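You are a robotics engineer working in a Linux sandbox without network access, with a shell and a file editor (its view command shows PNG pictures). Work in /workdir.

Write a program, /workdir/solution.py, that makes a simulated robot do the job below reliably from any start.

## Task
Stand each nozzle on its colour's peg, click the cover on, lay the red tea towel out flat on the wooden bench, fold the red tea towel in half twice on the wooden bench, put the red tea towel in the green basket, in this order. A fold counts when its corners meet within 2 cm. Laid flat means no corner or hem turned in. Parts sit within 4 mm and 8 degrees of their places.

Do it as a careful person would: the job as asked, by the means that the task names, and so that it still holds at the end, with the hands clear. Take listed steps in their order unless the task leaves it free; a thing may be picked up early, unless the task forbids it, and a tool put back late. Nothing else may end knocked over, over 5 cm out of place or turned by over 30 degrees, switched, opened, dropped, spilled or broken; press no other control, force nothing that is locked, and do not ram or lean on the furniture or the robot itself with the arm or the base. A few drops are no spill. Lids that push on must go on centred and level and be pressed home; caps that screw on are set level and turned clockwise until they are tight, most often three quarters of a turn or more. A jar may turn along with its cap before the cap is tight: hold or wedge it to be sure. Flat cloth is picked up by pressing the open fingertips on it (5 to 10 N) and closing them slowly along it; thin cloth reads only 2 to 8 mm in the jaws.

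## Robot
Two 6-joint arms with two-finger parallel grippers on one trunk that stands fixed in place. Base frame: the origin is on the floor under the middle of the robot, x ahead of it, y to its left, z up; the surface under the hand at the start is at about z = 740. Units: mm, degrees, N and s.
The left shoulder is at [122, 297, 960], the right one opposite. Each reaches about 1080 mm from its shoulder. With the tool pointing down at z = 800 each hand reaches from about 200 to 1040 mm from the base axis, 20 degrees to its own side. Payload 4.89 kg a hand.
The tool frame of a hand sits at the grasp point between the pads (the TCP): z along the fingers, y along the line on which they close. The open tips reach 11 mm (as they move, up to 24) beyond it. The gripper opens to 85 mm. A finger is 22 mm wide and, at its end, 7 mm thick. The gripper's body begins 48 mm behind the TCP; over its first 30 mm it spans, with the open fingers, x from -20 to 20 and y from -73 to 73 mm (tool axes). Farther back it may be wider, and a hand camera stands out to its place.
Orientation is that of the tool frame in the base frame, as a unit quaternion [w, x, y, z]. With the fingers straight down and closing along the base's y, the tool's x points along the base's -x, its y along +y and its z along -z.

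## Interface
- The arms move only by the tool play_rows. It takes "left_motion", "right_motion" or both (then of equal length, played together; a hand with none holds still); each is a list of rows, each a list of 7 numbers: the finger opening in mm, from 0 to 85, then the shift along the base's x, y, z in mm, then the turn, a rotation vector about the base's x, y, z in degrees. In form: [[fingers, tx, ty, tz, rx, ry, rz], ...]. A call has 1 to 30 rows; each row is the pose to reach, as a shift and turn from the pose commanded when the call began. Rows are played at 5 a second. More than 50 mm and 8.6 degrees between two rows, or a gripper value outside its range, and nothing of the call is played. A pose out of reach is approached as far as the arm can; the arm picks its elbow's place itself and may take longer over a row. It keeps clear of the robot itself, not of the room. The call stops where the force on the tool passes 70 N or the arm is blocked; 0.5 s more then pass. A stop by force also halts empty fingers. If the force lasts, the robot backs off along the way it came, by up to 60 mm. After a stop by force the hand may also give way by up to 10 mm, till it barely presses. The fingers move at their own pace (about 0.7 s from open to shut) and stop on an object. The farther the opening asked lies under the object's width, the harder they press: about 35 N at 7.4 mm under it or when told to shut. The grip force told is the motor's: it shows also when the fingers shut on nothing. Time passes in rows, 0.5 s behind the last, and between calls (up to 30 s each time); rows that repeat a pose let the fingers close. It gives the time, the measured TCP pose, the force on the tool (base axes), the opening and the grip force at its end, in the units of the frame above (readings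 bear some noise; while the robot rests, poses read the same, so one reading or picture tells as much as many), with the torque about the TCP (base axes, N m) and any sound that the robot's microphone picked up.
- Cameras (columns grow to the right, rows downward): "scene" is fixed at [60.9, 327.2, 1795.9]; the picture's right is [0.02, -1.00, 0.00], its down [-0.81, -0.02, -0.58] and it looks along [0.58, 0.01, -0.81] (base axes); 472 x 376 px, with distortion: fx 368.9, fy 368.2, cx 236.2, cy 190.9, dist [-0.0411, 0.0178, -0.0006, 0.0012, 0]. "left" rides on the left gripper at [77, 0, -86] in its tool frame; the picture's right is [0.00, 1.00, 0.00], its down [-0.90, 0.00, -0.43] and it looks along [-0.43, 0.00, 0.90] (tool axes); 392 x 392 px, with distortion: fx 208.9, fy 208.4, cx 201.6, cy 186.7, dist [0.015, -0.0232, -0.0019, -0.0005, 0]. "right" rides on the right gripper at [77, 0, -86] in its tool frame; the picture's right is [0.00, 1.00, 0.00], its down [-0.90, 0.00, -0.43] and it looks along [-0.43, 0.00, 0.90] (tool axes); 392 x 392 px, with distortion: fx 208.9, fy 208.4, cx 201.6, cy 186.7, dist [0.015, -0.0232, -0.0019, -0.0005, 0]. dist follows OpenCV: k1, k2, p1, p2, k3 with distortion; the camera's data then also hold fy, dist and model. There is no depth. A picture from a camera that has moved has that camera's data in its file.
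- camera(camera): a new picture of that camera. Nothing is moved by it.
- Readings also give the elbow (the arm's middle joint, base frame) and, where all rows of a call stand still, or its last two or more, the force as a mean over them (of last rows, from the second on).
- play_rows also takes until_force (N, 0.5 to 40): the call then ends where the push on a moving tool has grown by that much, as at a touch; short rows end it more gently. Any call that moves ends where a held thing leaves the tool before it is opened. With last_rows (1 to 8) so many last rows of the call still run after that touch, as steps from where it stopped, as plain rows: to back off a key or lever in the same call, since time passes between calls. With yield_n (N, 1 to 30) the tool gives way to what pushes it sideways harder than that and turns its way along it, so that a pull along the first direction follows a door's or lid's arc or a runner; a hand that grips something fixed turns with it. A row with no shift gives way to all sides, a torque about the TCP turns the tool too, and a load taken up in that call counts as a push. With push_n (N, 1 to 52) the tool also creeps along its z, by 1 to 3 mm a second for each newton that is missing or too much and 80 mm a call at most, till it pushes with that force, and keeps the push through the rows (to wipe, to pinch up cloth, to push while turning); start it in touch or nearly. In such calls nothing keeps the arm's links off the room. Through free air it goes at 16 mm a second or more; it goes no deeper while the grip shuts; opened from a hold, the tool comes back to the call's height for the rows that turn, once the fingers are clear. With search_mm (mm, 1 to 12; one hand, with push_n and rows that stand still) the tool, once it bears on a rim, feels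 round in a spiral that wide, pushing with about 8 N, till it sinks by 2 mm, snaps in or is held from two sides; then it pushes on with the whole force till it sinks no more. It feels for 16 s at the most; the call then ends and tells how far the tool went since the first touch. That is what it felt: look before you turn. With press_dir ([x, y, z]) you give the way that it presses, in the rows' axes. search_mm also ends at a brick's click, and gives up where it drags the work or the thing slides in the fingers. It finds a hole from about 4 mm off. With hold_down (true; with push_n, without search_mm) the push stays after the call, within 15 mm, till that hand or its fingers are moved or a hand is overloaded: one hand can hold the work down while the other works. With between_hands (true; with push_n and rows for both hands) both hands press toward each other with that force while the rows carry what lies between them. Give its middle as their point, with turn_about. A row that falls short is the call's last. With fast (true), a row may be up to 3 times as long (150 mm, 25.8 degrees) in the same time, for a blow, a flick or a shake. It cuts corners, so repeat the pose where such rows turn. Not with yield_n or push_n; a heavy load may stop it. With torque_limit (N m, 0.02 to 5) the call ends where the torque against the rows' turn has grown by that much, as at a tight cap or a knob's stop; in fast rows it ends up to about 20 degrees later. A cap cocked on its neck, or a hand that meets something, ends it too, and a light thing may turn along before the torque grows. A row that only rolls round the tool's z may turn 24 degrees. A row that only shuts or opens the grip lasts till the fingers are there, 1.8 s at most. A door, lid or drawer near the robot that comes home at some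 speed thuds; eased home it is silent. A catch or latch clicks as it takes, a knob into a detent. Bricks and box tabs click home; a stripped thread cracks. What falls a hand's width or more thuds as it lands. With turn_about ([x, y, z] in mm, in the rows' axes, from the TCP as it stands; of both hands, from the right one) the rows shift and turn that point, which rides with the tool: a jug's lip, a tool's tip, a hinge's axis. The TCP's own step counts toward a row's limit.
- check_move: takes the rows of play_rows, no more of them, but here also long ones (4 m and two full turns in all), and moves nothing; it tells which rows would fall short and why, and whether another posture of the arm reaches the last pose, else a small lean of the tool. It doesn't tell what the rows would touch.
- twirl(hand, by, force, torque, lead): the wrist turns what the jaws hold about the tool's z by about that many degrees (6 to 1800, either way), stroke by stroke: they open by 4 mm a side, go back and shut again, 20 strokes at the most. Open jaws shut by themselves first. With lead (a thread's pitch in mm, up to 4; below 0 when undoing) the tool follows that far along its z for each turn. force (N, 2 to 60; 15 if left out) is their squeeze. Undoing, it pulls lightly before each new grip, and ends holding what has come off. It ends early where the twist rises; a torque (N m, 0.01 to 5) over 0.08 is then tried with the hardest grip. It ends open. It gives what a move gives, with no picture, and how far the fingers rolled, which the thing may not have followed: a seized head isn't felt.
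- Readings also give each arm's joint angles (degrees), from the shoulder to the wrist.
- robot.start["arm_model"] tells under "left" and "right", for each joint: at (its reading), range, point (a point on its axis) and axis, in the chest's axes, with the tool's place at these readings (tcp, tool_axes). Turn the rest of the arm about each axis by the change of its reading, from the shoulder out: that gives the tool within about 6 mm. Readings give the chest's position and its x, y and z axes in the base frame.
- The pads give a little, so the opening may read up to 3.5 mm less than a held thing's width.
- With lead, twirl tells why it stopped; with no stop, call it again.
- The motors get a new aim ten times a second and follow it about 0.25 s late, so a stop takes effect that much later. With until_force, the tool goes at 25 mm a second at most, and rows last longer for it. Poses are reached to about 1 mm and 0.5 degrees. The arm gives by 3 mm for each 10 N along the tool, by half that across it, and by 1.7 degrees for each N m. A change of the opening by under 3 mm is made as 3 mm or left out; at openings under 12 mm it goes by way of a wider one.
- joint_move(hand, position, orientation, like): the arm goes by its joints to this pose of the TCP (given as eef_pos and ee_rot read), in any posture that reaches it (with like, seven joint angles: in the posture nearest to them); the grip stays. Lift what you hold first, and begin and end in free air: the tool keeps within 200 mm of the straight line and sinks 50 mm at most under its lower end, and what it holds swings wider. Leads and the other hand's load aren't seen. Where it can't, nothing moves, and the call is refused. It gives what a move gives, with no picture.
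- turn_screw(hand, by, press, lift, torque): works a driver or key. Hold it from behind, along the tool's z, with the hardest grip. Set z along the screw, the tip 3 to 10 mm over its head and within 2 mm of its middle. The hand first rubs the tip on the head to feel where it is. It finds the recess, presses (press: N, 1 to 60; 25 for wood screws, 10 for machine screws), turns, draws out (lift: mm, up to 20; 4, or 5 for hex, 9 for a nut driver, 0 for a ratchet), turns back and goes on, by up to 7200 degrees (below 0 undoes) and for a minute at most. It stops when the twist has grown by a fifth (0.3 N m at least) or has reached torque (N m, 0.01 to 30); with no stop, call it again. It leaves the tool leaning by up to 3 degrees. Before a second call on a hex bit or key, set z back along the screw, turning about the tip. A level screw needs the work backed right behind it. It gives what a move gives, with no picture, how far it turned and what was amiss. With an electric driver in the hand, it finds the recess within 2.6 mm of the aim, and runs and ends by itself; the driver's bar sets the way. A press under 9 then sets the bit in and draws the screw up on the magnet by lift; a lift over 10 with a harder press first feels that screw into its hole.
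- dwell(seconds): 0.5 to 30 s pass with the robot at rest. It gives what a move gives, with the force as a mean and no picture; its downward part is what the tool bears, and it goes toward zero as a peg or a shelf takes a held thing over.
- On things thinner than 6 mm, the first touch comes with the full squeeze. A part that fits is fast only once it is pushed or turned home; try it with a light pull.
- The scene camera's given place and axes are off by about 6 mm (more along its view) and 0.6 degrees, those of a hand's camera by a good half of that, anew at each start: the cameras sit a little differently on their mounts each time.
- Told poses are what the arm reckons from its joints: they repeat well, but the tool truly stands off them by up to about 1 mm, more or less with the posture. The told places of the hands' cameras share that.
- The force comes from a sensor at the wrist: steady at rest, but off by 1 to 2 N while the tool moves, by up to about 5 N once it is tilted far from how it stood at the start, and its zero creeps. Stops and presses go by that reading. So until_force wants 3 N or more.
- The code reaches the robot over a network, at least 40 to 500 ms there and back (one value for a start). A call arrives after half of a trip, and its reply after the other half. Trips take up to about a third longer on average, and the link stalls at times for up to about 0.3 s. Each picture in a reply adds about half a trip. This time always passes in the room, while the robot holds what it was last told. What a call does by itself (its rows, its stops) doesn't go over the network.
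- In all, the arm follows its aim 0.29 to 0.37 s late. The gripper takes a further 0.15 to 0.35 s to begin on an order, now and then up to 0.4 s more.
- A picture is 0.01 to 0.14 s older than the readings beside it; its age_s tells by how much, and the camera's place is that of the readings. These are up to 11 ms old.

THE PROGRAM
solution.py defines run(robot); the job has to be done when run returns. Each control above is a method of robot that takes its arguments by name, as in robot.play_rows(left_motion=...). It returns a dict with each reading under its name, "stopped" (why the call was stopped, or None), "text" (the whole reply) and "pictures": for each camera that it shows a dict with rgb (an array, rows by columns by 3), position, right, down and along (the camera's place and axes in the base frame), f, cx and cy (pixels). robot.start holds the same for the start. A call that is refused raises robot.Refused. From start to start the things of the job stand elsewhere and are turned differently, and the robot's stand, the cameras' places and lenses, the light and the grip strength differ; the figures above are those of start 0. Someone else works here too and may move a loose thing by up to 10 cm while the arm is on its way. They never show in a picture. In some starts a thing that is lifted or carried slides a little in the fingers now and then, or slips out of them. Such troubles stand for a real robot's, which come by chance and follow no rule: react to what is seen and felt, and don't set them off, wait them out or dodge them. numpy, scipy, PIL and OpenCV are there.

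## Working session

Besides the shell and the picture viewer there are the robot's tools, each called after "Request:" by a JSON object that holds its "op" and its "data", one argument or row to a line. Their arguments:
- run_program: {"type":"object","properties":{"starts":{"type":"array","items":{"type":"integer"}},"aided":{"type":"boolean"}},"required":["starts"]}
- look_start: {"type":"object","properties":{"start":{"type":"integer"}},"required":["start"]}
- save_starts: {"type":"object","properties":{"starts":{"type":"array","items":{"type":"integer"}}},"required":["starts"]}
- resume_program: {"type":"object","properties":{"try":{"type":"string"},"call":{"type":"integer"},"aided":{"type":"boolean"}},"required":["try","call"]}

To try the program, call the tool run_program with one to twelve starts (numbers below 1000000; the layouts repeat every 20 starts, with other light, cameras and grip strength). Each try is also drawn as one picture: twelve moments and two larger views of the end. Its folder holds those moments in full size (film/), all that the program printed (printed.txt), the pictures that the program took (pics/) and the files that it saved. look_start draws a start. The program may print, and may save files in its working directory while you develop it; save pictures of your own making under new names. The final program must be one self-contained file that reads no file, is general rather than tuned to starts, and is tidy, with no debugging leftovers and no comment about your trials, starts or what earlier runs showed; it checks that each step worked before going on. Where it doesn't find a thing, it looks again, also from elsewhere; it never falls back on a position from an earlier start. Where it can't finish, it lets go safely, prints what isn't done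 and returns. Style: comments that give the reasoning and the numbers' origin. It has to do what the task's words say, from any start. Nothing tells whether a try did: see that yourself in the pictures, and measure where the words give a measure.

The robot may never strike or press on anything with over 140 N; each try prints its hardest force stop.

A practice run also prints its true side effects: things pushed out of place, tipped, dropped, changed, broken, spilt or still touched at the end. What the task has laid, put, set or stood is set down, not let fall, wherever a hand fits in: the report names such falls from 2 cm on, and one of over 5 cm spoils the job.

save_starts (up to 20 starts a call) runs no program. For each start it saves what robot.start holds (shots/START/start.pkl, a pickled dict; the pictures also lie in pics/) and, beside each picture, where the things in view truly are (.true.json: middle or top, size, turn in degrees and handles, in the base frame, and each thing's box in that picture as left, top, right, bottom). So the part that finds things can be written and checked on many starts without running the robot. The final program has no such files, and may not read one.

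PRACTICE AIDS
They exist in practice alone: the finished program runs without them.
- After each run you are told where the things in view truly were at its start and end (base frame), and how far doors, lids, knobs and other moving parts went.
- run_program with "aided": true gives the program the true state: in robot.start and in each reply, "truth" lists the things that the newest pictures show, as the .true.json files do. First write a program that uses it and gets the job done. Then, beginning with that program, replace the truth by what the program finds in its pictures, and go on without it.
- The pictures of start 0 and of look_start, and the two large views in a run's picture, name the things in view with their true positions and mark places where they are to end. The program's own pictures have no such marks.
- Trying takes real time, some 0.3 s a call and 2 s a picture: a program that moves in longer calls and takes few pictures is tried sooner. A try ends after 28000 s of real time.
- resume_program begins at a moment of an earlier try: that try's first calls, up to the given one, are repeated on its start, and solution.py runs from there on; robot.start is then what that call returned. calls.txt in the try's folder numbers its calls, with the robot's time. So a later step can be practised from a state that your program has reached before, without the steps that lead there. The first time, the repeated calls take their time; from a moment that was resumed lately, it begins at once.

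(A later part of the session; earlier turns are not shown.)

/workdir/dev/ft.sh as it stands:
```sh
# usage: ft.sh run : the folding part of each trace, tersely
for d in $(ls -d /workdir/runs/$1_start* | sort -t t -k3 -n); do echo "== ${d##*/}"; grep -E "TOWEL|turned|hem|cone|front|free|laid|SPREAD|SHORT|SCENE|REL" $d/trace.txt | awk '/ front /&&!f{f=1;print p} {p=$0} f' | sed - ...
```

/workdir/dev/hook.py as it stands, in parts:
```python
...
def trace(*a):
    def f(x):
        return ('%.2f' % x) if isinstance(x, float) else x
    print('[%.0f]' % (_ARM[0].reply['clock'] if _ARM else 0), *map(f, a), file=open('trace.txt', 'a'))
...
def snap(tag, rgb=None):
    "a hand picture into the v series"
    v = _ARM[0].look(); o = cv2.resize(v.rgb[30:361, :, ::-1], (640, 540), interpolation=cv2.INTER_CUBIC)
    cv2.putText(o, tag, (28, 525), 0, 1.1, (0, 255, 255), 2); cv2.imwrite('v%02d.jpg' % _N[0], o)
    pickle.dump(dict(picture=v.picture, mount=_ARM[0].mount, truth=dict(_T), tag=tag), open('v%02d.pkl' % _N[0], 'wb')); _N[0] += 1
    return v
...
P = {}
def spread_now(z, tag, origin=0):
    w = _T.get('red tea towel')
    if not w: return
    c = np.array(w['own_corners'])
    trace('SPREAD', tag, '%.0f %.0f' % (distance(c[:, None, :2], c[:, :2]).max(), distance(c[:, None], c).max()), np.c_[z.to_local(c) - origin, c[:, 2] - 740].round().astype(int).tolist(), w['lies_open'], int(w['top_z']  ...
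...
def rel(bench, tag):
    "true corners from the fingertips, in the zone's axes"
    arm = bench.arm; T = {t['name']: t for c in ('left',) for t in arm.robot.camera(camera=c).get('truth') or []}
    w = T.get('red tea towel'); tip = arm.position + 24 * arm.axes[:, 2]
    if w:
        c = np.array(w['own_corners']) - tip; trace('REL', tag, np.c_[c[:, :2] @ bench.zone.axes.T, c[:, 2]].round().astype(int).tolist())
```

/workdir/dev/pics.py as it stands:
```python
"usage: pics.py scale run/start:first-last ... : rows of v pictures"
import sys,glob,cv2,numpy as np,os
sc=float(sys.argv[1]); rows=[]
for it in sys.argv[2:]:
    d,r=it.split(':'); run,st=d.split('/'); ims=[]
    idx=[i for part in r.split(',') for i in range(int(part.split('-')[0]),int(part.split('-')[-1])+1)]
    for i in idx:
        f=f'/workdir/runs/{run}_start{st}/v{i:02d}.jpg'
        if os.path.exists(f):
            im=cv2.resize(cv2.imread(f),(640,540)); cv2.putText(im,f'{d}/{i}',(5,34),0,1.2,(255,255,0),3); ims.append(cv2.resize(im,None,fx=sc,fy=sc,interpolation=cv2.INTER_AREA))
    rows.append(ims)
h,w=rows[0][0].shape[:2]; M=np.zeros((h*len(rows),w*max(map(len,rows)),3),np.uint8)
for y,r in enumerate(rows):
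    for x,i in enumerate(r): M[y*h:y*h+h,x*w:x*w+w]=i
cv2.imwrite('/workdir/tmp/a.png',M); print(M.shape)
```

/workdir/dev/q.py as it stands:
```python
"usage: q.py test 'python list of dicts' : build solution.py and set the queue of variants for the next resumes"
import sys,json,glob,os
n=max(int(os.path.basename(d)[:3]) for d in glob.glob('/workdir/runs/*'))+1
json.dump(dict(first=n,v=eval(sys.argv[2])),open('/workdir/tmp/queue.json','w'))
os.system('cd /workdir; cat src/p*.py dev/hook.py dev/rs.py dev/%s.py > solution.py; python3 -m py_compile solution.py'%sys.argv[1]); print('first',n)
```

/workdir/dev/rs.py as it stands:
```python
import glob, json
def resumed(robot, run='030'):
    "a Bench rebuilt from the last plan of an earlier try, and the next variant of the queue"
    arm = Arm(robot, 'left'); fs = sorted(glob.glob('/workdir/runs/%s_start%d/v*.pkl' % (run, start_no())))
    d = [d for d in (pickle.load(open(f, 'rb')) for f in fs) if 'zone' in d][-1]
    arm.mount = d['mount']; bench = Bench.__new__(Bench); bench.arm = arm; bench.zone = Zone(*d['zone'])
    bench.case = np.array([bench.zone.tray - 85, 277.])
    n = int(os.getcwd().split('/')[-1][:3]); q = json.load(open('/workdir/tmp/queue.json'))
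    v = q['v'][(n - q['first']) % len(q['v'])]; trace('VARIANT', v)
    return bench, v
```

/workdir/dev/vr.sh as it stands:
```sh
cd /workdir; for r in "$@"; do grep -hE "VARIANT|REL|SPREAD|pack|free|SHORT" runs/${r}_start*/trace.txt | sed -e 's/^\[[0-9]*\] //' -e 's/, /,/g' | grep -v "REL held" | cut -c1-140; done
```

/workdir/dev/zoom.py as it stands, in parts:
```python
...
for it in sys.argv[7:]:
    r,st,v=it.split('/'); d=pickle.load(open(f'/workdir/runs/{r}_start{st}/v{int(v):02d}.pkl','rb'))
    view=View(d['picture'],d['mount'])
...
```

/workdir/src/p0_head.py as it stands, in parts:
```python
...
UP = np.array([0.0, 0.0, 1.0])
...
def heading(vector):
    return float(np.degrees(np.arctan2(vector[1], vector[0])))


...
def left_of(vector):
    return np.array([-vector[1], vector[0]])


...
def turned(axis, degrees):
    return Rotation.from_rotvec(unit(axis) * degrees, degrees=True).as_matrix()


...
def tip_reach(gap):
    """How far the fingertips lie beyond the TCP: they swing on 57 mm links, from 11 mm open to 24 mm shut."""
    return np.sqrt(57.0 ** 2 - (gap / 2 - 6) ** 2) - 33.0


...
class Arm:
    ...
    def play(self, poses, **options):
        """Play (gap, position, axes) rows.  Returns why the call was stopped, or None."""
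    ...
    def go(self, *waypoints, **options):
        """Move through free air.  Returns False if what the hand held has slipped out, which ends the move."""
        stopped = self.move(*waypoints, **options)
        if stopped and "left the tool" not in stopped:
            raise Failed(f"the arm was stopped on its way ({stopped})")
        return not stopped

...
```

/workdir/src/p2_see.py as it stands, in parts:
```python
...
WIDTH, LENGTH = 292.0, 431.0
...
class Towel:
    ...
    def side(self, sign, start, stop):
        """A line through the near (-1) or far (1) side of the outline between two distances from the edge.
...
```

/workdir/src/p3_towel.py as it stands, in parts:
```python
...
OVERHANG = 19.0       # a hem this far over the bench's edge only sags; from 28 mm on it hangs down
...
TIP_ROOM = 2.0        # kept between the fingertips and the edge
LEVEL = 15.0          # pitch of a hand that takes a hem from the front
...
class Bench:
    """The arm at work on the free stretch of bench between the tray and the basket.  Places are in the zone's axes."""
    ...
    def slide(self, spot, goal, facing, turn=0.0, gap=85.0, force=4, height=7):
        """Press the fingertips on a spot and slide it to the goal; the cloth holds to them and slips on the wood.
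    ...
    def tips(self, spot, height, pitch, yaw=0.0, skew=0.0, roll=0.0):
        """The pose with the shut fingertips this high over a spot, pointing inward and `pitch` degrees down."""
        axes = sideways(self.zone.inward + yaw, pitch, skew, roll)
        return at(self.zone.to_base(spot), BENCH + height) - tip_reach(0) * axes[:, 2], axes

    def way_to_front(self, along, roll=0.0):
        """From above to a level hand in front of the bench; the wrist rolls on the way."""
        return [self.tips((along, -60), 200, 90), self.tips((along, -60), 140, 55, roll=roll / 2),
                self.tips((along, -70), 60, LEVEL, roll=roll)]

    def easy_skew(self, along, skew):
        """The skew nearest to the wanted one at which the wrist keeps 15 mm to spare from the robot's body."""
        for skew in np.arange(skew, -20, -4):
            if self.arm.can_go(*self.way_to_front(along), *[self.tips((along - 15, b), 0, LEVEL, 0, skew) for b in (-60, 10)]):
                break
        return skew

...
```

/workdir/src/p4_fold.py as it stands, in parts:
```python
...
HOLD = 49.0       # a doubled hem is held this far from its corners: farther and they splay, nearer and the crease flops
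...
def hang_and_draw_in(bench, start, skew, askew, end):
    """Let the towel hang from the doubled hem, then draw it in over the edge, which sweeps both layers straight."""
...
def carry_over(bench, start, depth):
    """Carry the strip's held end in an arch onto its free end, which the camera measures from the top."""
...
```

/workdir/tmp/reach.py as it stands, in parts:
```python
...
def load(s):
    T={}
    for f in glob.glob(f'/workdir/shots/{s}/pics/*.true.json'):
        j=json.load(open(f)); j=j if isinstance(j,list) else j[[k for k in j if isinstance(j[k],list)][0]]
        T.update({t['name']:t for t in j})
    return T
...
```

View /workdir/tmp/a.png

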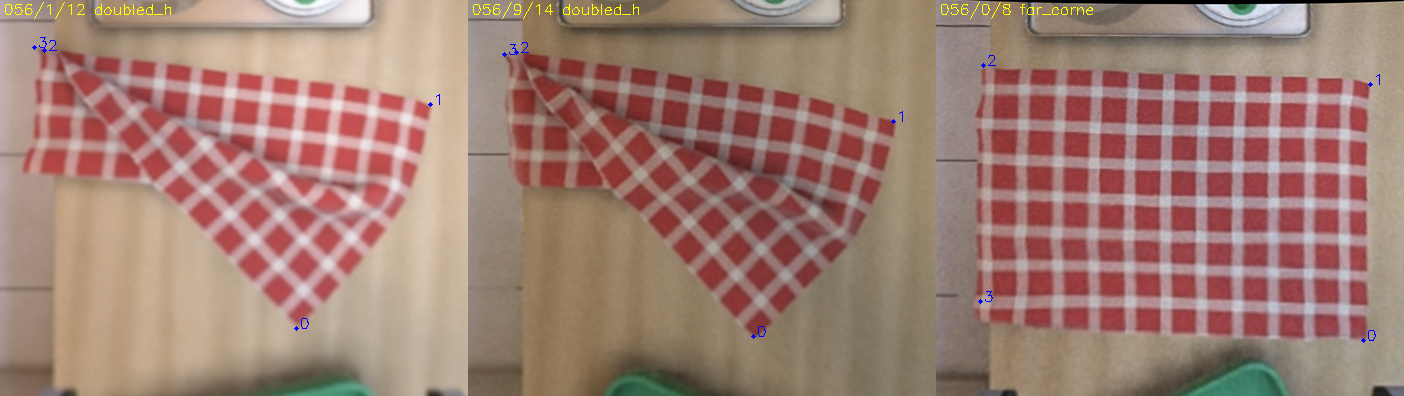

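```bash
cd /workdir; cat > dev/g4.py <<'E'
def take_hem(self, along, skew=0.0, roll=0.0):
    arm, spot = self.arm, np.array([along, -P.get('room', TIP_ROOM) - 11 * abs(np.sin(np.radians(skew)))])
    pitch = P.get('pitch', LEVEL)
    arm.go(*self.way_to_front(along, roll), gap=60, rest=0)
    def pose(gap, back=0):
        ahead = (tip_reach(0) - tip_reach(gap)) * np.cos(np.radians(pitch)) + gap / 2 * np.sin(np.radians(pitch)) if P.get('scoop') else 0
        return self.tips(spot + [0, ahead - back], P.get('z', 0), pitch, 0, skew, roll)
    arm.go(pose(60, 65), pose(60), step=20)
    if P.get('snap'): snap('open')
    arm.play([(gap, *pose(gap)) for gap in (50, 40, 30, 20, 10, 0, 0, 0)])
    trace("hem", along, arm.gap, arm.force)
    if P.get('snap'): snap('shut')
    return spot
Bench.take_hem = take_hem

def doubled_hem(bench):
    for count in range(4):
        towel = bench.towel()
        foot, inward = towel.side(-1, 90, 370)
        across, reach = (towel.outline - foot) @ -left_of(inward), (towel.outline - foot) @ inward
        rear = foot + inward * (np.median(reach[(abs(across - 40) < 25) & (reach > 300)]) - 1.5)
        hold = rear - LENGTH * inward - HOLD * left_of(inward)
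        trace("cone", rear, inward * 57.3, hold, across[reach < 40].min())
        lag = hold[1] + P.get('over', OVERHANG); turn = 90 - heading(inward) - P['square'] if 'square' in P else 0
        if -4 < lag < 3 and turn < 2.5 or count == 3:
            break
        spot = hold + 50 * inward + 10 * -left_of(inward) if lag > 0 and turn < 2.5 else rear - 70 * inward - 60 * left_of(inward)
        if turn >= 2.5:
            goal = hold - [0, min(lag, 0)] + turned(UP, turn)[:2, :2] @ (spot - hold)
            bench.slide(spot, goal, -left_of(inward), turn=turn, gap=50)
        else:
            bench.slide(spot, spot - inward * (lag + 3 * np.sign(lag)), -left_of(inward), gap=50)
    return hold, inward

def run(robot):
    global HOLD
    bench, v = resumed(robot, '056'); P.update(v); HOLD = P.get('hold', HOLD)
    hold, inward = doubled_hem(bench)
    along, square = hold[0] - hold[1] * inward[0], 90 - heading(inward)
    skew = bench.easy_skew(along, square)
    start = bench.take_hem(along, skew); rel(bench, 'held')
    depth = start[1] - hold[1]
    end = np.array([bench.zone.tray + 125, LENGTH - depth + 5])
    hang_and_draw_in(bench, start, skew, skew - square, end)
    carry_over(bench, end, depth)
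    towel = bench.towel(); spread_now(bench.zone, 'folded'); trace('pack', towel.length, towel.width)
E
sed -i 's/ | grep -v "REL held"/ | grep -v "REL hang"/; s/VARIANT|REL/VARIANT|cone|hem|REL/' dev/vr.sh
python3 dev/q.py g4 "[dict(snap=1),dict(snap=1,scoop=1,pitch=4),dict(snap=1,square=0)]"
```

```text
first 57
```

Request:
{"op": "resume_program", "data": {
  "try": "056_start13",
  "call": 87,
  "aided": true
}}

```text
start 13: the program ran to its end; ended at 270 s after 27 calls; force stops 0; side effects: none; picture: runs/057_start13/film.png
truly, at the start (base frame, mm): red piping nozzle middle [513.0, 303.0, 766.0], turned -135.0 degrees; orange piping nozzle middle [403.0, 328.0, 766.0], turned -135.0 degrees; yellow piping nozzle middle [580.0, 236.0, 766.0], turned -135.0 degrees; green piping nozzle middle [445.0, 371.0, 766.0], turned -135.0 degrees; blue piping nozzle middle [537.0, 194.0, 766.0], turned -135.0 degrees; purple piping nozzle middle [470.0, 261.0, 766.0], turned -135.0 degrees; case cover middle [540.0, 441.0, 784.0], turned -135.0 degrees; red tea towel middle [777.0, 566.0, 759.0], its own corners [[874.0, 567.0, 741.0], [857.0, 493.0, 741.0], [657.0, 608.0, 741.0], [785.0, 712.0, 741.0]], 26% lying open; wooden bench top [925.0, 433.0, 740.0], turned -135.0 degrees; towel basket top [1006.0, 792.0, 744.0], turned -139.0 degrees; nozzle leaflet middle [853.0, 34.0, 873.0], turned -138.0 degrees; nozzle tray middle [547.0, 337.0, 746.0], turned -135.0 degrees; nozzle case middle [650.0, 330.0, 765.0], turned -135.0 degrees
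truly, at the end (base frame, mm): red piping nozzle middle [513.0, 303.0, 766.0], turned -135.0 degrees; orange piping nozzle middle [403.0, 328.0, 766.0], turned -135.0 degrees; yellow piping nozzle middle [580.0, 236.0, 766.0], turned -135.0 degrees; green piping nozzle middle [445.0, 371.0, 766.0], turned -135.0 degrees; blue piping nozzle middle [537.0, 194.0, 766.0], turned -135.0 degrees; purple piping nozzle middle [470.0, 261.0, 766.0], turned -135.0 degrees; case cover middle [540.0, 441.0, 784.0], turned -135.0 degrees; red tea towel middle [671.0, 595.0, 746.0], its own corners [[542.0, 581.0, 741.0], [562.0, 633.0, 741.0], [564.0, 602.0, 749.0], [549.0, 606.0, 748.0]], 28% lying open; wooden bench top [925.0, 433.0, 740.0], turned -135.0 degrees; towel basket top [1006.0, 792.0, 744.0], turned -139.0 degrees; nozzle case middle [650.0, 330.0, 765.0], turned -135.0 degrees
```

Request:
{"op": "resume_program", "data": {
  "try": "056_start13",
  "call": 87,
  "aided": true
}}

```text
start 13: the program ran to its end; ended at 274 s after 27 calls; force stops 0; side effects: none; picture: runs/058_start13/film.png
truly, at the start (base frame, mm): red piping nozzle middle [513.0, 303.0, 766.0], turned -135.0 degrees; orange piping nozzle middle [403.0, 328.0, 766.0], turned -135.0 degrees; yellow piping nozzle middle [580.0, 236.0, 766.0], turned -135.0 degrees; green piping nozzle middle [445.0, 371.0, 766.0], turned -135.0 degrees; blue piping nozzle middle [537.0, 194.0, 766.0], turned -135.0 degrees; purple piping nozzle middle [470.0, 261.0, 766.0], turned -135.0 degrees; case cover middle [540.0, 441.0, 784.0], turned -135.0 degrees; red tea towel middle [777.0, 566.0, 759.0], its own corners [[874.0, 567.0, 741.0], [857.0, 493.0, 741.0], [657.0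, 608.0, 741.0], [785.0, 712.0, 741.0]], 26% lying open; wooden bench top [925.0, 433.0, 740.0], turned -135.0 degrees; towel basket top [1006.0, 792.0, 744.0], turned -139.0 degrees; nozzle leaflet middle [853.0, 34.0, 873.0], turned -138.0 degrees; nozzle tray middle [547.0, 337.0, 746.0], turned -135.0 degrees; nozzle case middle [650.0, 330.0, 765.0], turned -135.0 degrees
truly, at the end (base frame, mm): red piping nozzle middle [513.0, 303.0, 766.0], turned -135.0 degrees; orange piping nozzle middle [403.0, 328.0, 766.0], turned -135.0 degrees; yellow piping nozzle middle [580.0, 236.0, 766.0], turned -135.0 degrees; green piping nozzle middle [445.0, 371.0, 766.0], turned -135.0 degrees; blue piping nozzle middle [537.0, 194.0, 766.0], turned -135.0 degrees; purple piping nozzle middle [470.0, 261.0, 766.0], turned -135.0 degrees; case cover middle [540.0, 441.0, 784.0], turned -135.0 degrees; red tea towel middle [670.0, 588.0, 746.0], its own corners [[541.0, 578.0, 741.0], [558.0, 619.0, 742.0], [559.0, 600.0, 743.0], [549.0, 604.0, 744.0]], 28% lying open; wooden bench top [925.0, 433.0, 740.0], turned -135.0 degrees; towel basket top [1006.0, 792.0, 744.0], turned -139.0 degrees; nozzle case middle [650.0, 330.0, 765.0], turned -135.0 degrees
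```

Request:
{"op": "resume_program", "data": {
  "try": "056_start13",
  "call": 87,
  "aided": true
}}

```text
start 13: the program ran to its end; ended at 285 s after 32 calls; force stops 0; side effects: none; picture: runs/059_start13/film.png
truly, at the start (base frame, mm): red piping nozzle middle [513.0, 303.0, 766.0], turned -135.0 degrees; orange piping nozzle middle [403.0, 328.0, 766.0], turned -135.0 degrees; yellow piping nozzle middle [580.0, 236.0, 766.0], turned -135.0 degrees; green piping nozzle middle [445.0, 371.0, 766.0], turned -135.0 degrees; blue piping nozzle middle [537.0, 194.0, 766.0], turned -135.0 degrees; purple piping nozzle middle [470.0, 261.0, 766.0], turned -135.0 degrees; case cover middle [540.0, 441.0, 784.0], turned -135.0 degrees; red tea towel middle [777.0, 566.0, 759.0], its own corners [[874.0, 567.0, 741.0], [857.0, 493.0, 741.0], [657.0, 608.0, 741.0], [785.0, 712.0, 741.0]], 26% lying open; wooden bench top [925.0, 433.0, 740.0], turned -135.0 degrees; towel basket top [1006.0, 792.0, 744.0], turned -139.0 degrees; nozzle leaflet middle [853.0, 34.0, 873.0], turned -138.0 degrees; nozzle tray middle [547.0, 337.0, 746.0], turned -135.0 degrees; nozzle case middle [650.0, 330.0, 765.0], turned -135.0 degrees
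truly, at the end (base frame, mm): red piping nozzle middle [513.0, 303.0, 766.0], turned -135.0 degrees; orange piping nozzle middle [403.0, 328.0, 766.0], turned -135.0 degrees; yellow piping nozzle middle [580.0, 236.0, 766.0], turned -135.0 degrees; green piping nozzle middle [445.0, 371.0, 766.0], turned -135.0 degrees; blue piping nozzle middle [537.0, 194.0, 766.0], turned -135.0 degrees; purple piping nozzle middle [470.0, 261.0, 766.0], turned -135.0 degrees; case cover middle [540.0, 441.0, 784.0], turned -135.0 degrees; red tea towel middle [671.0, 590.0, 748.0], its own corners [[542.0, 581.0, 741.0], [560.0, 625.0, 741.0], [559.0, 599.0, 743.0], [553.0, 597.0, 747.0]], 27% lying open; wooden bench top [925.0, 433.0, 740.0], turned -135.0 degrees; towel basket top [1006.0, 792.0, 744.0], turned -139.0 degrees; nozzle case middle [650.0, 330.0, 765.0], turned -135.0 degrees
```

```bash
cd /workdir; sh dev/vr.sh 057 058 059; ls runs/057_start13/*.jpg runs/059_start13/*.jpg | tr '\n' ' '
```

```text
VARIANT {'snap': 1}
cone [-98.3 408. ] [ 9.4 56.5] [-120.8  -25.2] 6.85
cone [-95.9 412.4] [ 9.6 56.5] [-119.6  -20.7] 4.97
hem -116.14 3.20 [-2.7 -1.1  1.5]
REL held [[274,264,0],[32,419,0],[-40,-5,-1],[-46,-8,10]]
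REL drawn [[-108,-396,-12],[-58,-418,-12],[-43,8,0],[-39,21,9]]
free end [-161.4    0. ] [10.3 56.4] 164.29 15.88
SPREAD folded 56 56 [[-160,25,1],[-109,2,1],[-129,26,9],[-137,12,8]] 0.28 32
pack 225.24 171.83
VARIANT {'snap': 1,'scoop': 1,'pitch': 4}
cone [-98.3 408. ] [ 9.4 56.5] [-120.7  -25.2] 6.81
cone [-96.2 411.8] [ 9.6 56.5] [-119.7  -21.4] 5.67
hem -116.18 2.90 [-2.2 -0.8  2.7]
REL held [[274,264,0],[31,418,0],[-44,-6,0],[-46,-9,10]]
REL drawn [[-110,-394,-11],[-70,-410,-8],[-43,4,8],[-37,25,10]]
free end [-164.9    0. ] [10.7 56.3] 160.46 15.47
SPREAD folded 44 44 [[-162,26,1],[-121,9,2],[-134,23,3],[-138,14,4]] 0.28 29
pack 225.51 166.21
VARIANT {'snap': 1,'square': 0}
cone [-98.3 408. ] [ 9.4 56.5] [-120.7  -25.2] 6.79
cone [-166.2  406.5] [-1.5 57.3] [-106.3  -23.1] 3.76
cone [-165.8  409.5] [-1.3 57.3] [-107.3  -20.3] 4.21
hem -107.74 3.20 [-2.  -2.4  3.8]
REL held [[223,310,-1],[-45,416,-1],[-40,-13,-1],[-44,-15,9]]
REL drawn [[-108,-395,-11],[-65,-412,-10],[-42,4,8],[-37,23,11]]
free end [-161.8    0. ] [10.2 56.4] 160.96 12.65
SPREAD folded 48 48 [[-160,25,1],[-116,7,1],[-135,24,3],[-140,21,7]] 0.27 40
pack 228.37 168.10
runs/057_start13/v00.jpg runs/057_start13/v01.jpg runs/057_start13/v02.jpg runs/057_start13/v03.jpg runs/057_start13/v04.jpg runs/057_start13/v05.jpg runs/059_start13/v00.jpg runs/059_start13/v01.jpg runs/059_start13/v02.jpg runs/059_start13/v03.jpg runs/059_start13/v04.jpg runs/059_start13/v05.jpg runs/059_start13/v06.jpg 
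```

```bash
cd /workdir; cat > dev/snaps.py <<'E'
"usage: snaps.py x0 x1 y0 y1 scale percol run/start/view ... : raw picture crops"
import sys,pickle,cv2,numpy as np
x0,x1,y0,y1=map(int,sys.argv[1:5]); s=float(sys.argv[5]); n=int(sys.argv[6]); ims=[]
for it in sys.argv[7:]:
    r,st,v=it.split('/'); d=pickle.load(open(f'/workdir/runs/{r}_start{st}/v{int(v):02d}.pkl','rb'))
    im=cv2.resize(d['picture']['rgb'][y0:y1,x0:x1,::-1],None,fx=s,fy=s,interpolation=cv2.INTER_CUBIC)
    cv2.putText(im,it+' '+d['tag'],(3,14),0,.5,(0,255,255),1); ims.append(im)
while len(ims)%n: ims.append(ims[0]*0)
M=np.vstack([np.hstack(ims[i:i+n]) for i in range(0,len(ims),n)]); cv2.imwrite('/workdir/tmp/a.png',M); print(M.shape)
E
python3 dev/snaps.py 70 330 60 340 1.4 4 057/13/2 057/13/3 059/13/3 059/13/4
```

```text
(392, 1456, 3)
```

View /workdir/tmp/a.png

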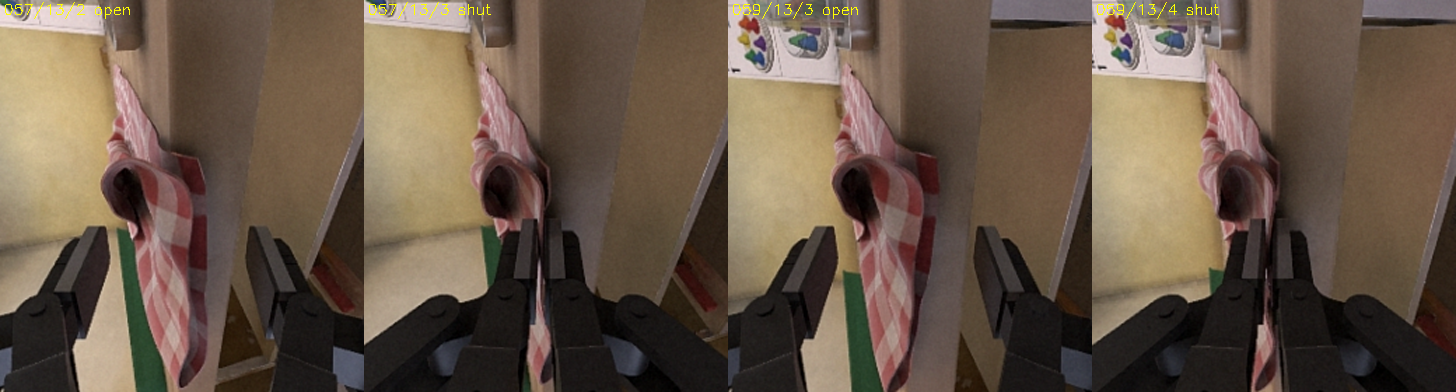

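```bash
cd /workdir; for s in 1 3 5 11 19 16 0 2 9 13; do echo -n "$s "; grep "REL hang" runs/056_start$s/trace.txt; done; python3 dev/q.py g4 "[dict(hold=56),dict(hold=62),dict(hold=56,over=15,scoop=1,pitch=4)]"
```

```text
1 [212] REL hang [[-65, 3, -419], [-40, 5, -420], [-49, -2, 13], [-40, 23, 14]]
3 [235] REL hang [[-57, 8, -415], [-42, 2, -417], [-48, -6, 17], [-30, 26, 16]]
5 [223] REL hang [[-79, 3, -409], [-44, 5, -418], [-47, -5, 17], [-30, 26, 20]]
11 [213] REL hang [[-73, 62, -408], [-6, 39, -408], [-42, -10, 14], [-37, 22, 18]]
19 [380] REL hang [[-74, 24, -419], [-69, 22, -416], [-48, 7, 17], [-27, 26, 15]]
16 [209] REL hang [[-54, 53, -415], [-22, 42, -409], [-43, -1, 22], [-37, 23, 15]]
0 [231] REL hang [[-19, -4, -427], [-43, -1, -422], [-50, -3, 13], [-17, 18, 3]]
2 [250] REL hang [[-45, 17, -418], [-48, 15, -421], [-47, 5, 13], [-25, 27, 14]]
9 [208] REL hang [[-87, 43, -404], [-87, 39, -401], [-36, -17, 10], [-27, 22, 23]]
13 [227] REL hang [[-51, 11, -420], [-69, 9, -416], [-17, -14, 15], [-33, 25, 9]]
first 60
```

Request:
{"op": "resume_program", "data": {
  "try": "056_start13",
  "call": 87,
  "aided": true
}}

```text
start 13: the program ran to its end; ended at 270 s after 25 calls; force stops 0; side effects: none; picture: runs/060_start13/film.png
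truly, at the start (base frame, mm): red piping nozzle middle [513.0, 303.0, 766.0], turned -135.0 degrees; orange piping nozzle middle [403.0, 328.0, 766.0], turned -135.0 degrees; yellow piping nozzle middle [580.0, 236.0, 766.0], turned -135.0 degrees; green piping nozzle middle [445.0, 371.0, 766.0], turned -135.0 degrees; blue piping nozzle middle [537.0, 194.0, 766.0], turned -135.0 degrees; purple piping nozzle middle [470.0, 261.0, 766.0], turned -135.0 degrees; case cover middle [540.0, 441.0, 784.0], turned -135.0 degrees; red tea towel middle [777.0, 566.0, 759.0], its own corners [[874.0, 567.0, 741.0], [857.0, 493.0, 741.0], [657.0, 608.0, 741.0], [785.0, 712.0, 741.0]], 26% lying open; wooden bench top [925.0, 433.0, 740.0], turned -135.0 degrees; towel basket top [1006.0, 792.0, 744.0], turned -139.0 degrees; nozzle leaflet middle [853.0, 34.0, 873.0], turned -138.0 degrees; nozzle tray middle [547.0, 337.0, 746.0], turned -135.0 degrees; nozzle case middle [650.0, 330.0, 765.0], turned -135.0 degrees
truly, at the end (base frame, mm): red piping nozzle middle [513.0, 303.0, 766.0], turned -135.0 degrees; orange piping nozzle middle [403.0, 328.0, 766.0], turned -135.0 degrees; yellow piping nozzle middle [580.0, 236.0, 766.0], turned -135.0 degrees; green piping nozzle middle [445.0, 371.0, 766.0], turned -135.0 degrees; blue piping nozzle middle [537.0, 194.0, 766.0], turned -135.0 degrees; purple piping nozzle middle [470.0, 261.0, 766.0], turned -135.0 degrees; case cover middle [540.0, 441.0, 784.0], turned -135.0 degrees; red tea towel middle [668.0, 591.0, 746.0], its own corners [[543.0, 583.0, 741.0], [561.0, 622.0, 742.0], [550.0, 611.0, 746.0], [539.0, 606.0, 756.0]], 27% lying open; wooden bench top [925.0, 433.0, 740.0], turned -135.0 degrees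; towel basket top [1006.0, 792.0, 744.0], turned -139.0 degrees; nozzle case middle [650.0, 330.0, 765.0], turned -135.0 degrees
```

Request:
{"op": "resume_program", "data": {
  "try": "056_start13",
  "call": 87,
  "aided": true
}}

```text
start 13: the program ran to its end; ended at 269 s after 25 calls; force stops 0; side effects: none; picture: runs/061_start13/film.png
truly, at the start (base frame, mm): red piping nozzle middle [513.0, 303.0, 766.0], turned -135.0 degrees; orange piping nozzle middle [403.0, 328.0, 766.0], turned -135.0 degrees; yellow piping nozzle middle [580.0, 236.0, 766.0], turned -135.0 degrees; green piping nozzle middle [445.0, 371.0, 766.0], turned -135.0 degrees; blue piping nozzle middle [537.0, 194.0, 766.0], turned -135.0 degrees; purple piping nozzle middle [470.0, 261.0, 766.0], turned -135.0 degrees; case cover middle [540.0, 441.0, 784.0], turned -135.0 degrees; red tea towel middle [777.0, 566.0, 759.0], its own corners [[874.0, 567.0, 741.0], [857.0, 493.0, 741.0], [657.0, 608.0, 741.0], [785.0, 712.0, 741.0]], 26% lying open; wooden bench top [925.0, 433.0, 740.0], turned -135.0 degrees; towel basket top [1006.0, 792.0, 744.0], turned -139.0 degrees; nozzle leaflet middle [853.0, 34.0, 873.0], turned -138.0 degrees; nozzle tray middle [547.0, 337.0, 746.0], turned -135.0 degrees; nozzle case middle [650.0, 330.0, 765.0], turned -135.0 degrees
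truly, at the end (base frame, mm): red piping nozzle middle [513.0, 303.0, 766.0], turned -135.0 degrees; orange piping nozzle middle [403.0, 328.0, 766.0], turned -135.0 degrees; yellow piping nozzle middle [580.0, 236.0, 766.0], turned -135.0 degrees; green piping nozzle middle [445.0, 371.0, 766.0], turned -135.0 degrees; blue piping nozzle middle [537.0, 194.0, 766.0], turned -135.0 degrees; purple piping nozzle middle [470.0, 261.0, 766.0], turned -135.0 degrees; case cover middle [540.0, 441.0, 784.0], turned -135.0 degrees; red tea towel middle [674.0, 592.0, 747.0], its own corners [[545.0, 588.0, 741.0], [565.0, 630.0, 742.0], [564.0, 613.0, 751.0], [563.0, 594.0, 745.0]], 27% lying open; wooden bench top [925.0, 433.0, 740.0], turned -135.0 degrees; towel basket top [1006.0, 792.0, 744.0], turned -139.0 degrees; nozzle case middle [650.0, 330.0, 765.0], turned -135.0 degrees
```

```bash
cd /workdir; sed -i 's/ | grep -v "REL hang"//' dev/vr.sh; sh dev/vr.sh 060 061
```

```text
VARIANT {'hold': 56}
cone [-98.3 408. ] [ 9.4 56.5] [-113.8  -26.3] 6.79
cone [-95.7 413.6] [ 9.6 56.5] [-112.4  -20.7] 4.25
hem -108.98 3.20 [-2.2 -1.9  3.5]
REL held [[266,264,0],[24,421,0],[-52,-5,3],[-53,-9,12]]
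REL hang [[-82,26,-416],[-32,21,-422],[-50,-1,9],[-39,29,10]]
REL drawn [[-106,-396,-11],[-66,-411,-8],[-49,9,9],[-47,24,11]]
free end [-158.6    0. ] [ 8.5 56.7] 159.85 11.60
SPREAD folded 43 43 [[-157,24,1],[-117,9,2],[-133,9,6],[-144,5,16]] 0.27 38
pack 230.26 166.25
VARIANT {'hold': 62}
cone [-98.3 408. ] [ 9.4 56.5] [-107.9  -27.3] 6.79
cone [-95.4 414.5] [ 9.6 56.5] [-106.7  -20.8] 4.54
hem -103.21 3.60 [-3.5 -1.4  4.2]
REL held [[261,264,0],[19,421,0],[-57,-6,-4],[-59,-9,10]]
REL hang [[-85,-2,-417],[-27,28,-422],[-49,-25,8],[-46,27,5]]
REL drawn [[-102,-399,-11],[-56,-413,-9],[-55,7,7],[-55,24,11]]
free end [-153.2    0. ] [ 6.8 56.9] 160.76 9.21
SPREAD folded 47 47 [[-152,22,1],[-109,7,2],[-121,18,11],[-135,31,5]] 0.27 36
pack 226.90 166.07
```

```bash
cd /workdir; grep -E "TOWEL|front|slide|pull" runs/056_start0/trace.txt | sed -e 's/, /,/g' | cut -c1-190 | head -22; for s in 1 2 3 5 9 11 13 16 19; do grep -B1 -E " front " runs/056_start$s/trace.txt | awk '/TOWEL/{t=$0} /front/&&NF<9{print t; print}' | tail -2 | sed -e 's/.*seen//' -e 's/, /,/g' | tr '\n' ' '; echo; done
```

```text
[27] TOWEL 0 __init__ [[48,-2],[36,73],[-170,-31],[-49,-142]] [1,1,1,1] 0.26 60 seen 0.243 228 204 [[-171,-46],[-22,-118],[66,22],[-2,108]]
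[45] slide [302.5 162.4] [307.8 162.4] 0.00 6.83 None [-1.8 -2.5 10.1] [  0.1  -0.7 -10.1]
[52] TOWEL 1 lay_flat [[70,266],[7,307],[-55,85],[108,100]] [1,1,1,1] 0.26 60 seen 0.246 229 206 [[-53,75],[116,106],[62,294],[-60,290]]
[65] pull [-34. 105.] [-127.  -25.] True 2.40
[71] TOWEL 2 spread [[69,276],[-1,307],[-164,-14],[37,-10]] [1,1,-44,0] 0.46 55 seen 0.434 358 218 [[-156,-38],[52,-15],[64,298],[-50,306]]
[82] pull [29. 29.] [127. -65.] True 2.10
[88] TOWEL 3 spread [[66,276],[-46,280],[-110,3],[131,-9]] [1,1,-137,-117] 0.46 42 seen 0.422 290 236 [[-108,-1],[126,-3],[65,280],[-54,277]]
[97] slide [ 53. 268.] [127. 392.] 0.00 7.80 None [-1.   1.4  5.5] [ 0.  -0.3 -4.6]
[102] TOWEL 4 spread [[138,395],[-30,347],[-59,-15],[158,-23]] [1,1,-68,-17] 0.71 25 seen 0.692 417 256 [[-74,-8],[172,-18],[149,395],[-38,343]]
[110] slide [-27. 331.] [-127.  392.] 0.00 0.00 None [0.3 1.5 4.6] [ 1.3  0.6 -4.8]
[115] TOWEL 5 spread [[146,417],[-138,409],[-135,-22],[127,-13]] [1,1,-9,1] 0.96 15 seen 0.974 436 296 [[-131,-14],[147,-15],[144,417],[-141,405]]
[122] slide [  3.8 366.1] [  0. 404.] -2.48 0.00 None [-0.3  1.5  3.5] [-0.2 -0.2 -5.4]
[128] TOWEL 6 smooth [[145,448],[-144,444],[-145,9],[127,16]] [1,1,1,1] 0.97 16 seen 0.989 440 294 [[-141,11],[140,11],[142,447],[-146,439]]
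[128] front [-139.9    7.   135.8   15.2]
[135] slide [ -0.3 398.1] [ 16.6 404.1] -3.23 0.00 None [-1.9 -0.6  5.1] [ 0.4 -0.2 -5.7]
[140] TOWEL 7 far_corne [[160,447],[-126,455],[-147,21],[125,17]] [1,1,1,2] 0.97 16 seen 0.983 442 292 [[-143,22],[136,12],[158,448],[-128,450]]
[140] front [-142.4   18.6  134.2   16.1]
[147] slide [-3.7 62.3] [-3.7 27.2] 0.00 0.00 None [ 1.3 -1.6  4.8] [ 0.7 -0.7 -5.6]
[152] TOWEL 8 far_corne [[159,416],[-126,423],[-148,-10],[116,-11]] [1,1,-4,1] 0.97 15 seen 0.988 443 292 [[-144,-9],[134,-17],[156,416],[-129,418]]
[152] front [-144.1  -13.3  140.5  -16. ]
[184] TOWEL 9 turn_corn [[159,262],[-90,409],[-168,-13],[-136,-13]] [1,1,-11,66] 0.63 70 seen 0.282 378 137 [[-170,-17],[-70,-29],[7,323],[-92,310]]
[197] TOWEL 11 doubled_h [[159,262],[-90,409],[-169,-13],[-146,-17]] [1,1,-12,6] 0.63 34 seen 0.626 420 288 [[-167,-1],[-39,-47],[160,266],[-90,407]]
 0.981 436 294 [[-145,-7],[140,-14],[153,415],[-133,417]] [138] front [-143.2  -14.9  146.9  -17. ] 
 0.258 231 164 [[-115,-34],[32,-25],[3,180],[-132,178]] [325] front [-115.1  -25.    31.9  -28.9] [203.4 208.5] 
 0.986 435 294 [[-140,-10],[143,-15],[156,414],[-132,418]] [163] front [-139.4  -13.9  149.8  -18. ] 
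 0.253 227 152 [[-118,-27],[12,-32],[31,186],[-119,186]] [270] front [-117.9  -23.7   12.2  -25.4] [210.2 211.2] 
 0.253 229 150 [[-118,-29],[22,-21],[16,190],[-132,190]] [254] front [-118.5  -25.4   21.8  -18.1] [215.  208.6] 
 0.251 226 152 [[-123,-22],[24,-20],[12,190],[-135,185]] [269] front [-123.4  -24.9   24.1  -19.5] [209.7 209.3] 
 0.274 227 175 [[-138,-14],[37,-29],[16,175],[-143,175]] [287] front [-138.4  -24.    37.2  -31.9] [199.4 206.7] 
 0.257 234 152 [[-122,-23],[24,-13],[26,192],[-124,192]] [291] front [-122.5  -27.3   23.5  -12.5] [219.3 204.5] 
 0.247 223 151 [[-121,-27],[21,-23],[32,181],[-116,189]] [449] front [-120.7  -26.7   21.2  -28.3] [216. 209.] 
```

```bash
cd /workdir; grep -E "TOWEL" runs/056_start19/trace.txt | sed -e 's/, /,/g' -e 's/seen.*//' | cut -c1-120 | head -22; python3 dev/pics.py 0.3 056/0:5-8 056/19:5-12 056/19:13-20
```

```text
[25] TOWEL 0 __init__ [[123,65],[111,138],[-95,36],[26,-75]] [1,1,1,1] 0.26 60 
[47] TOWEL 1 lay_flat [[63,267],[0,307],[-61,85],[102,101]] [1,1,1,1] 0.26 60 
[63] TOWEL 2 spread [[58,281],[-12,307],[-185,-12],[50,3]] [1,1,-35,-57] 0.48 55 
[77] TOWEL 3 spread [[61,280],[-12,307],[-191,-12],[58,6]] [1,1,-33,-71] 0.49 54 
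[96] TOWEL 4 spread [[102,220],[-79,240],[-96,2],[163,6]] [1,1,-183,-169] 0.41 28 
[109] TOWEL 5 spread [[145,397],[-126,299],[-28,-14],[197,-11]] [2,1,-89,-16] 0.77 20 
[121] TOWEL 6 spread [[156,411],[-138,397],[-122,-19],[153,-16]] [3,1,-25,-14] 0.96 13 
[133] TOWEL 7 smooth [[156,415],[-139,401],[-124,-24],[156,-14]] [3,1,-14,-10] 0.98 11 
[146] TOWEL 8 smooth [[153,424],[-142,410],[-128,-17],[158,-9]] [3,1,-10,1] 0.99 9 
[158] TOWEL 9 smooth [[150,440],[-145,421],[-126,-9],[160,6]] [3,1,7,1] 0.98 10 
[170] TOWEL 10 smooth [[150,440],[-145,421],[-126,-9],[160,6]] [3,1,7,1] 0.98 10 
[182] TOWEL 11 smooth [[150,440],[-145,421],[-126,-9],[160,6]] [3,1,7,1] 0.98 10 
[194] TOWEL 12 smooth [[148,447],[-147,423],[-124,-4],[161,14]] [3,1,9,1] 0.97 11 
[203] TOWEL 13 smooth [[147,445],[-145,438],[-149,14],[143,18]] [3,1,9,1] 0.98 9 
[219] TOWEL 14 spread [[91,371],[-185,319],[-124,-52],[108,-3]] [2,2,-92,-58] 0.80 22 
[236] TOWEL 15 spread [[154,247],[-141,239],[-136,-3],[144,3]] [3,1,-188,-184] 0.59 7 
[249] TOWEL 16 spread [[138,382],[-142,292],[-42,-12],[226,-12]] [3,1,-109,-15] 0.79 27 
[260] TOWEL 17 spread [[155,405],[-138,400],[-144,-18],[148,-17]] [4,1,-25,-21] 0.95 5 
[273] TOWEL 18 smooth [[150,434],[-145,425],[-146,-7],[147,-1]] [4,1,8,1] 1.00 8 
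[284] TOWEL 19 smooth [[148,447],[-146,441],[-150,10],[143,15]] [3,1,8,1] 0.99 8 
[296] TOWEL 20 far_corne [[160,448],[-134,450],[-152,19],[142,15]] [4,1,8,1] 0.99 8 
[308] TOWEL 21 far_corne [[158,418],[-134,419],[-152,-14],[142,-14]] [4,1,1,-7] 0.99 6 
(486, 1536, 3)
```

View /workdir/tmp/a.png

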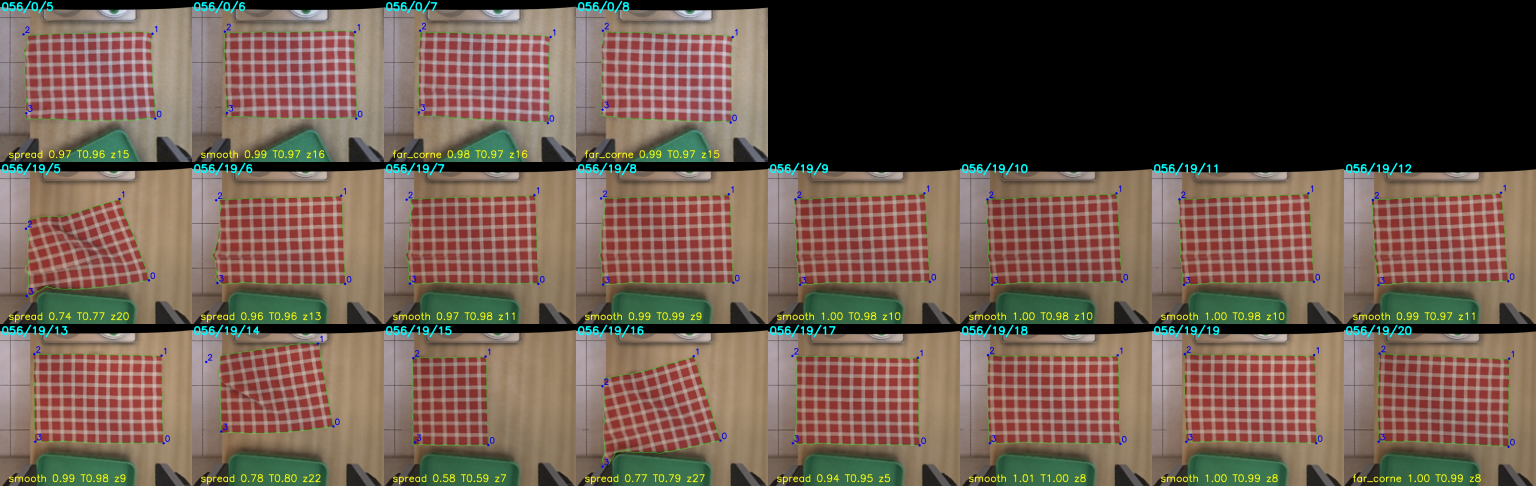

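```bash
cd /workdir; python3 dev/zoom.py 2.4 20 180 -30 120 4 056/0/5 056/0/6 056/1/7 056/19/9; grep -E "lags|slide" runs/056_start19/trace.txt | sed -n 6,22p | cut -c1-140
```

```text
(384, 1440, 3)
[133] lags [-26.9  -7.2  36.   13.4]
[140] slide [  9.5 362. ] [  0. 404.] -2.05 14.19 None [0.  1.1 2.4] [-0.4 -0.1 -6.5]
[146] lags [-22.   -9.6  27.5  11. ]
[152] slide [  7.7 370.6] [  0. 404.] -2.26 14.24 None [0.2 1.1 3.1] [-0.2  0.2 -6.1]
[158] lags [-16.   -7.7  14.   10.4]
[164] slide [  4.9 384.1] [  0. 404.] -3.28 14.50 None [0.3 0.4 0.8] [ 0.1  0.3 -4.8]
[170] lags [-15.5  -7.7  14.1  10.4]
[176] slide [  4.9 384. ] [  0. 404.] -3.26 14.49 None [-0.2 -0.4  1.1] [ 0.1  0.1 -4.7]
[182] lags [-15.1  -7.7  14.1  10.5]
[188] slide [  5.2 384. ] [  0. 404.] -3.59 14.58 None [-0.9  1.1  1.2] [ 0.3  0.2 -6.3]
[194] lags [-8.6 -7.1  9.1 10.5]
[199] slide [-90.6 210.1] [-107.   227.5] -2.73 0.00 None [-0.1  1.6  3.9] [ 0.6  0.9 -6. ]
[244] slide [143. 234.] [127. 392.] 0.00 29.92 None [-0.9  0.   4.4] [-0.1 -0.2 -5.8]
[256] slide [-128.  286.] [-127.  392.] 0.00 0.00 None [-0.8  1.8  5.8] [-0.1  0.8 -5.4]
[260] lags [-18.5  -7.   41.5   6. ]
[267] slide [  9.5 356.5] [  0. 404.] -0.57 13.84 None [-0.9  1.8  4.9] [-0.   0.6 -6.4]
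[273] lags [-17.5  -1.5  15.    2. ]
```

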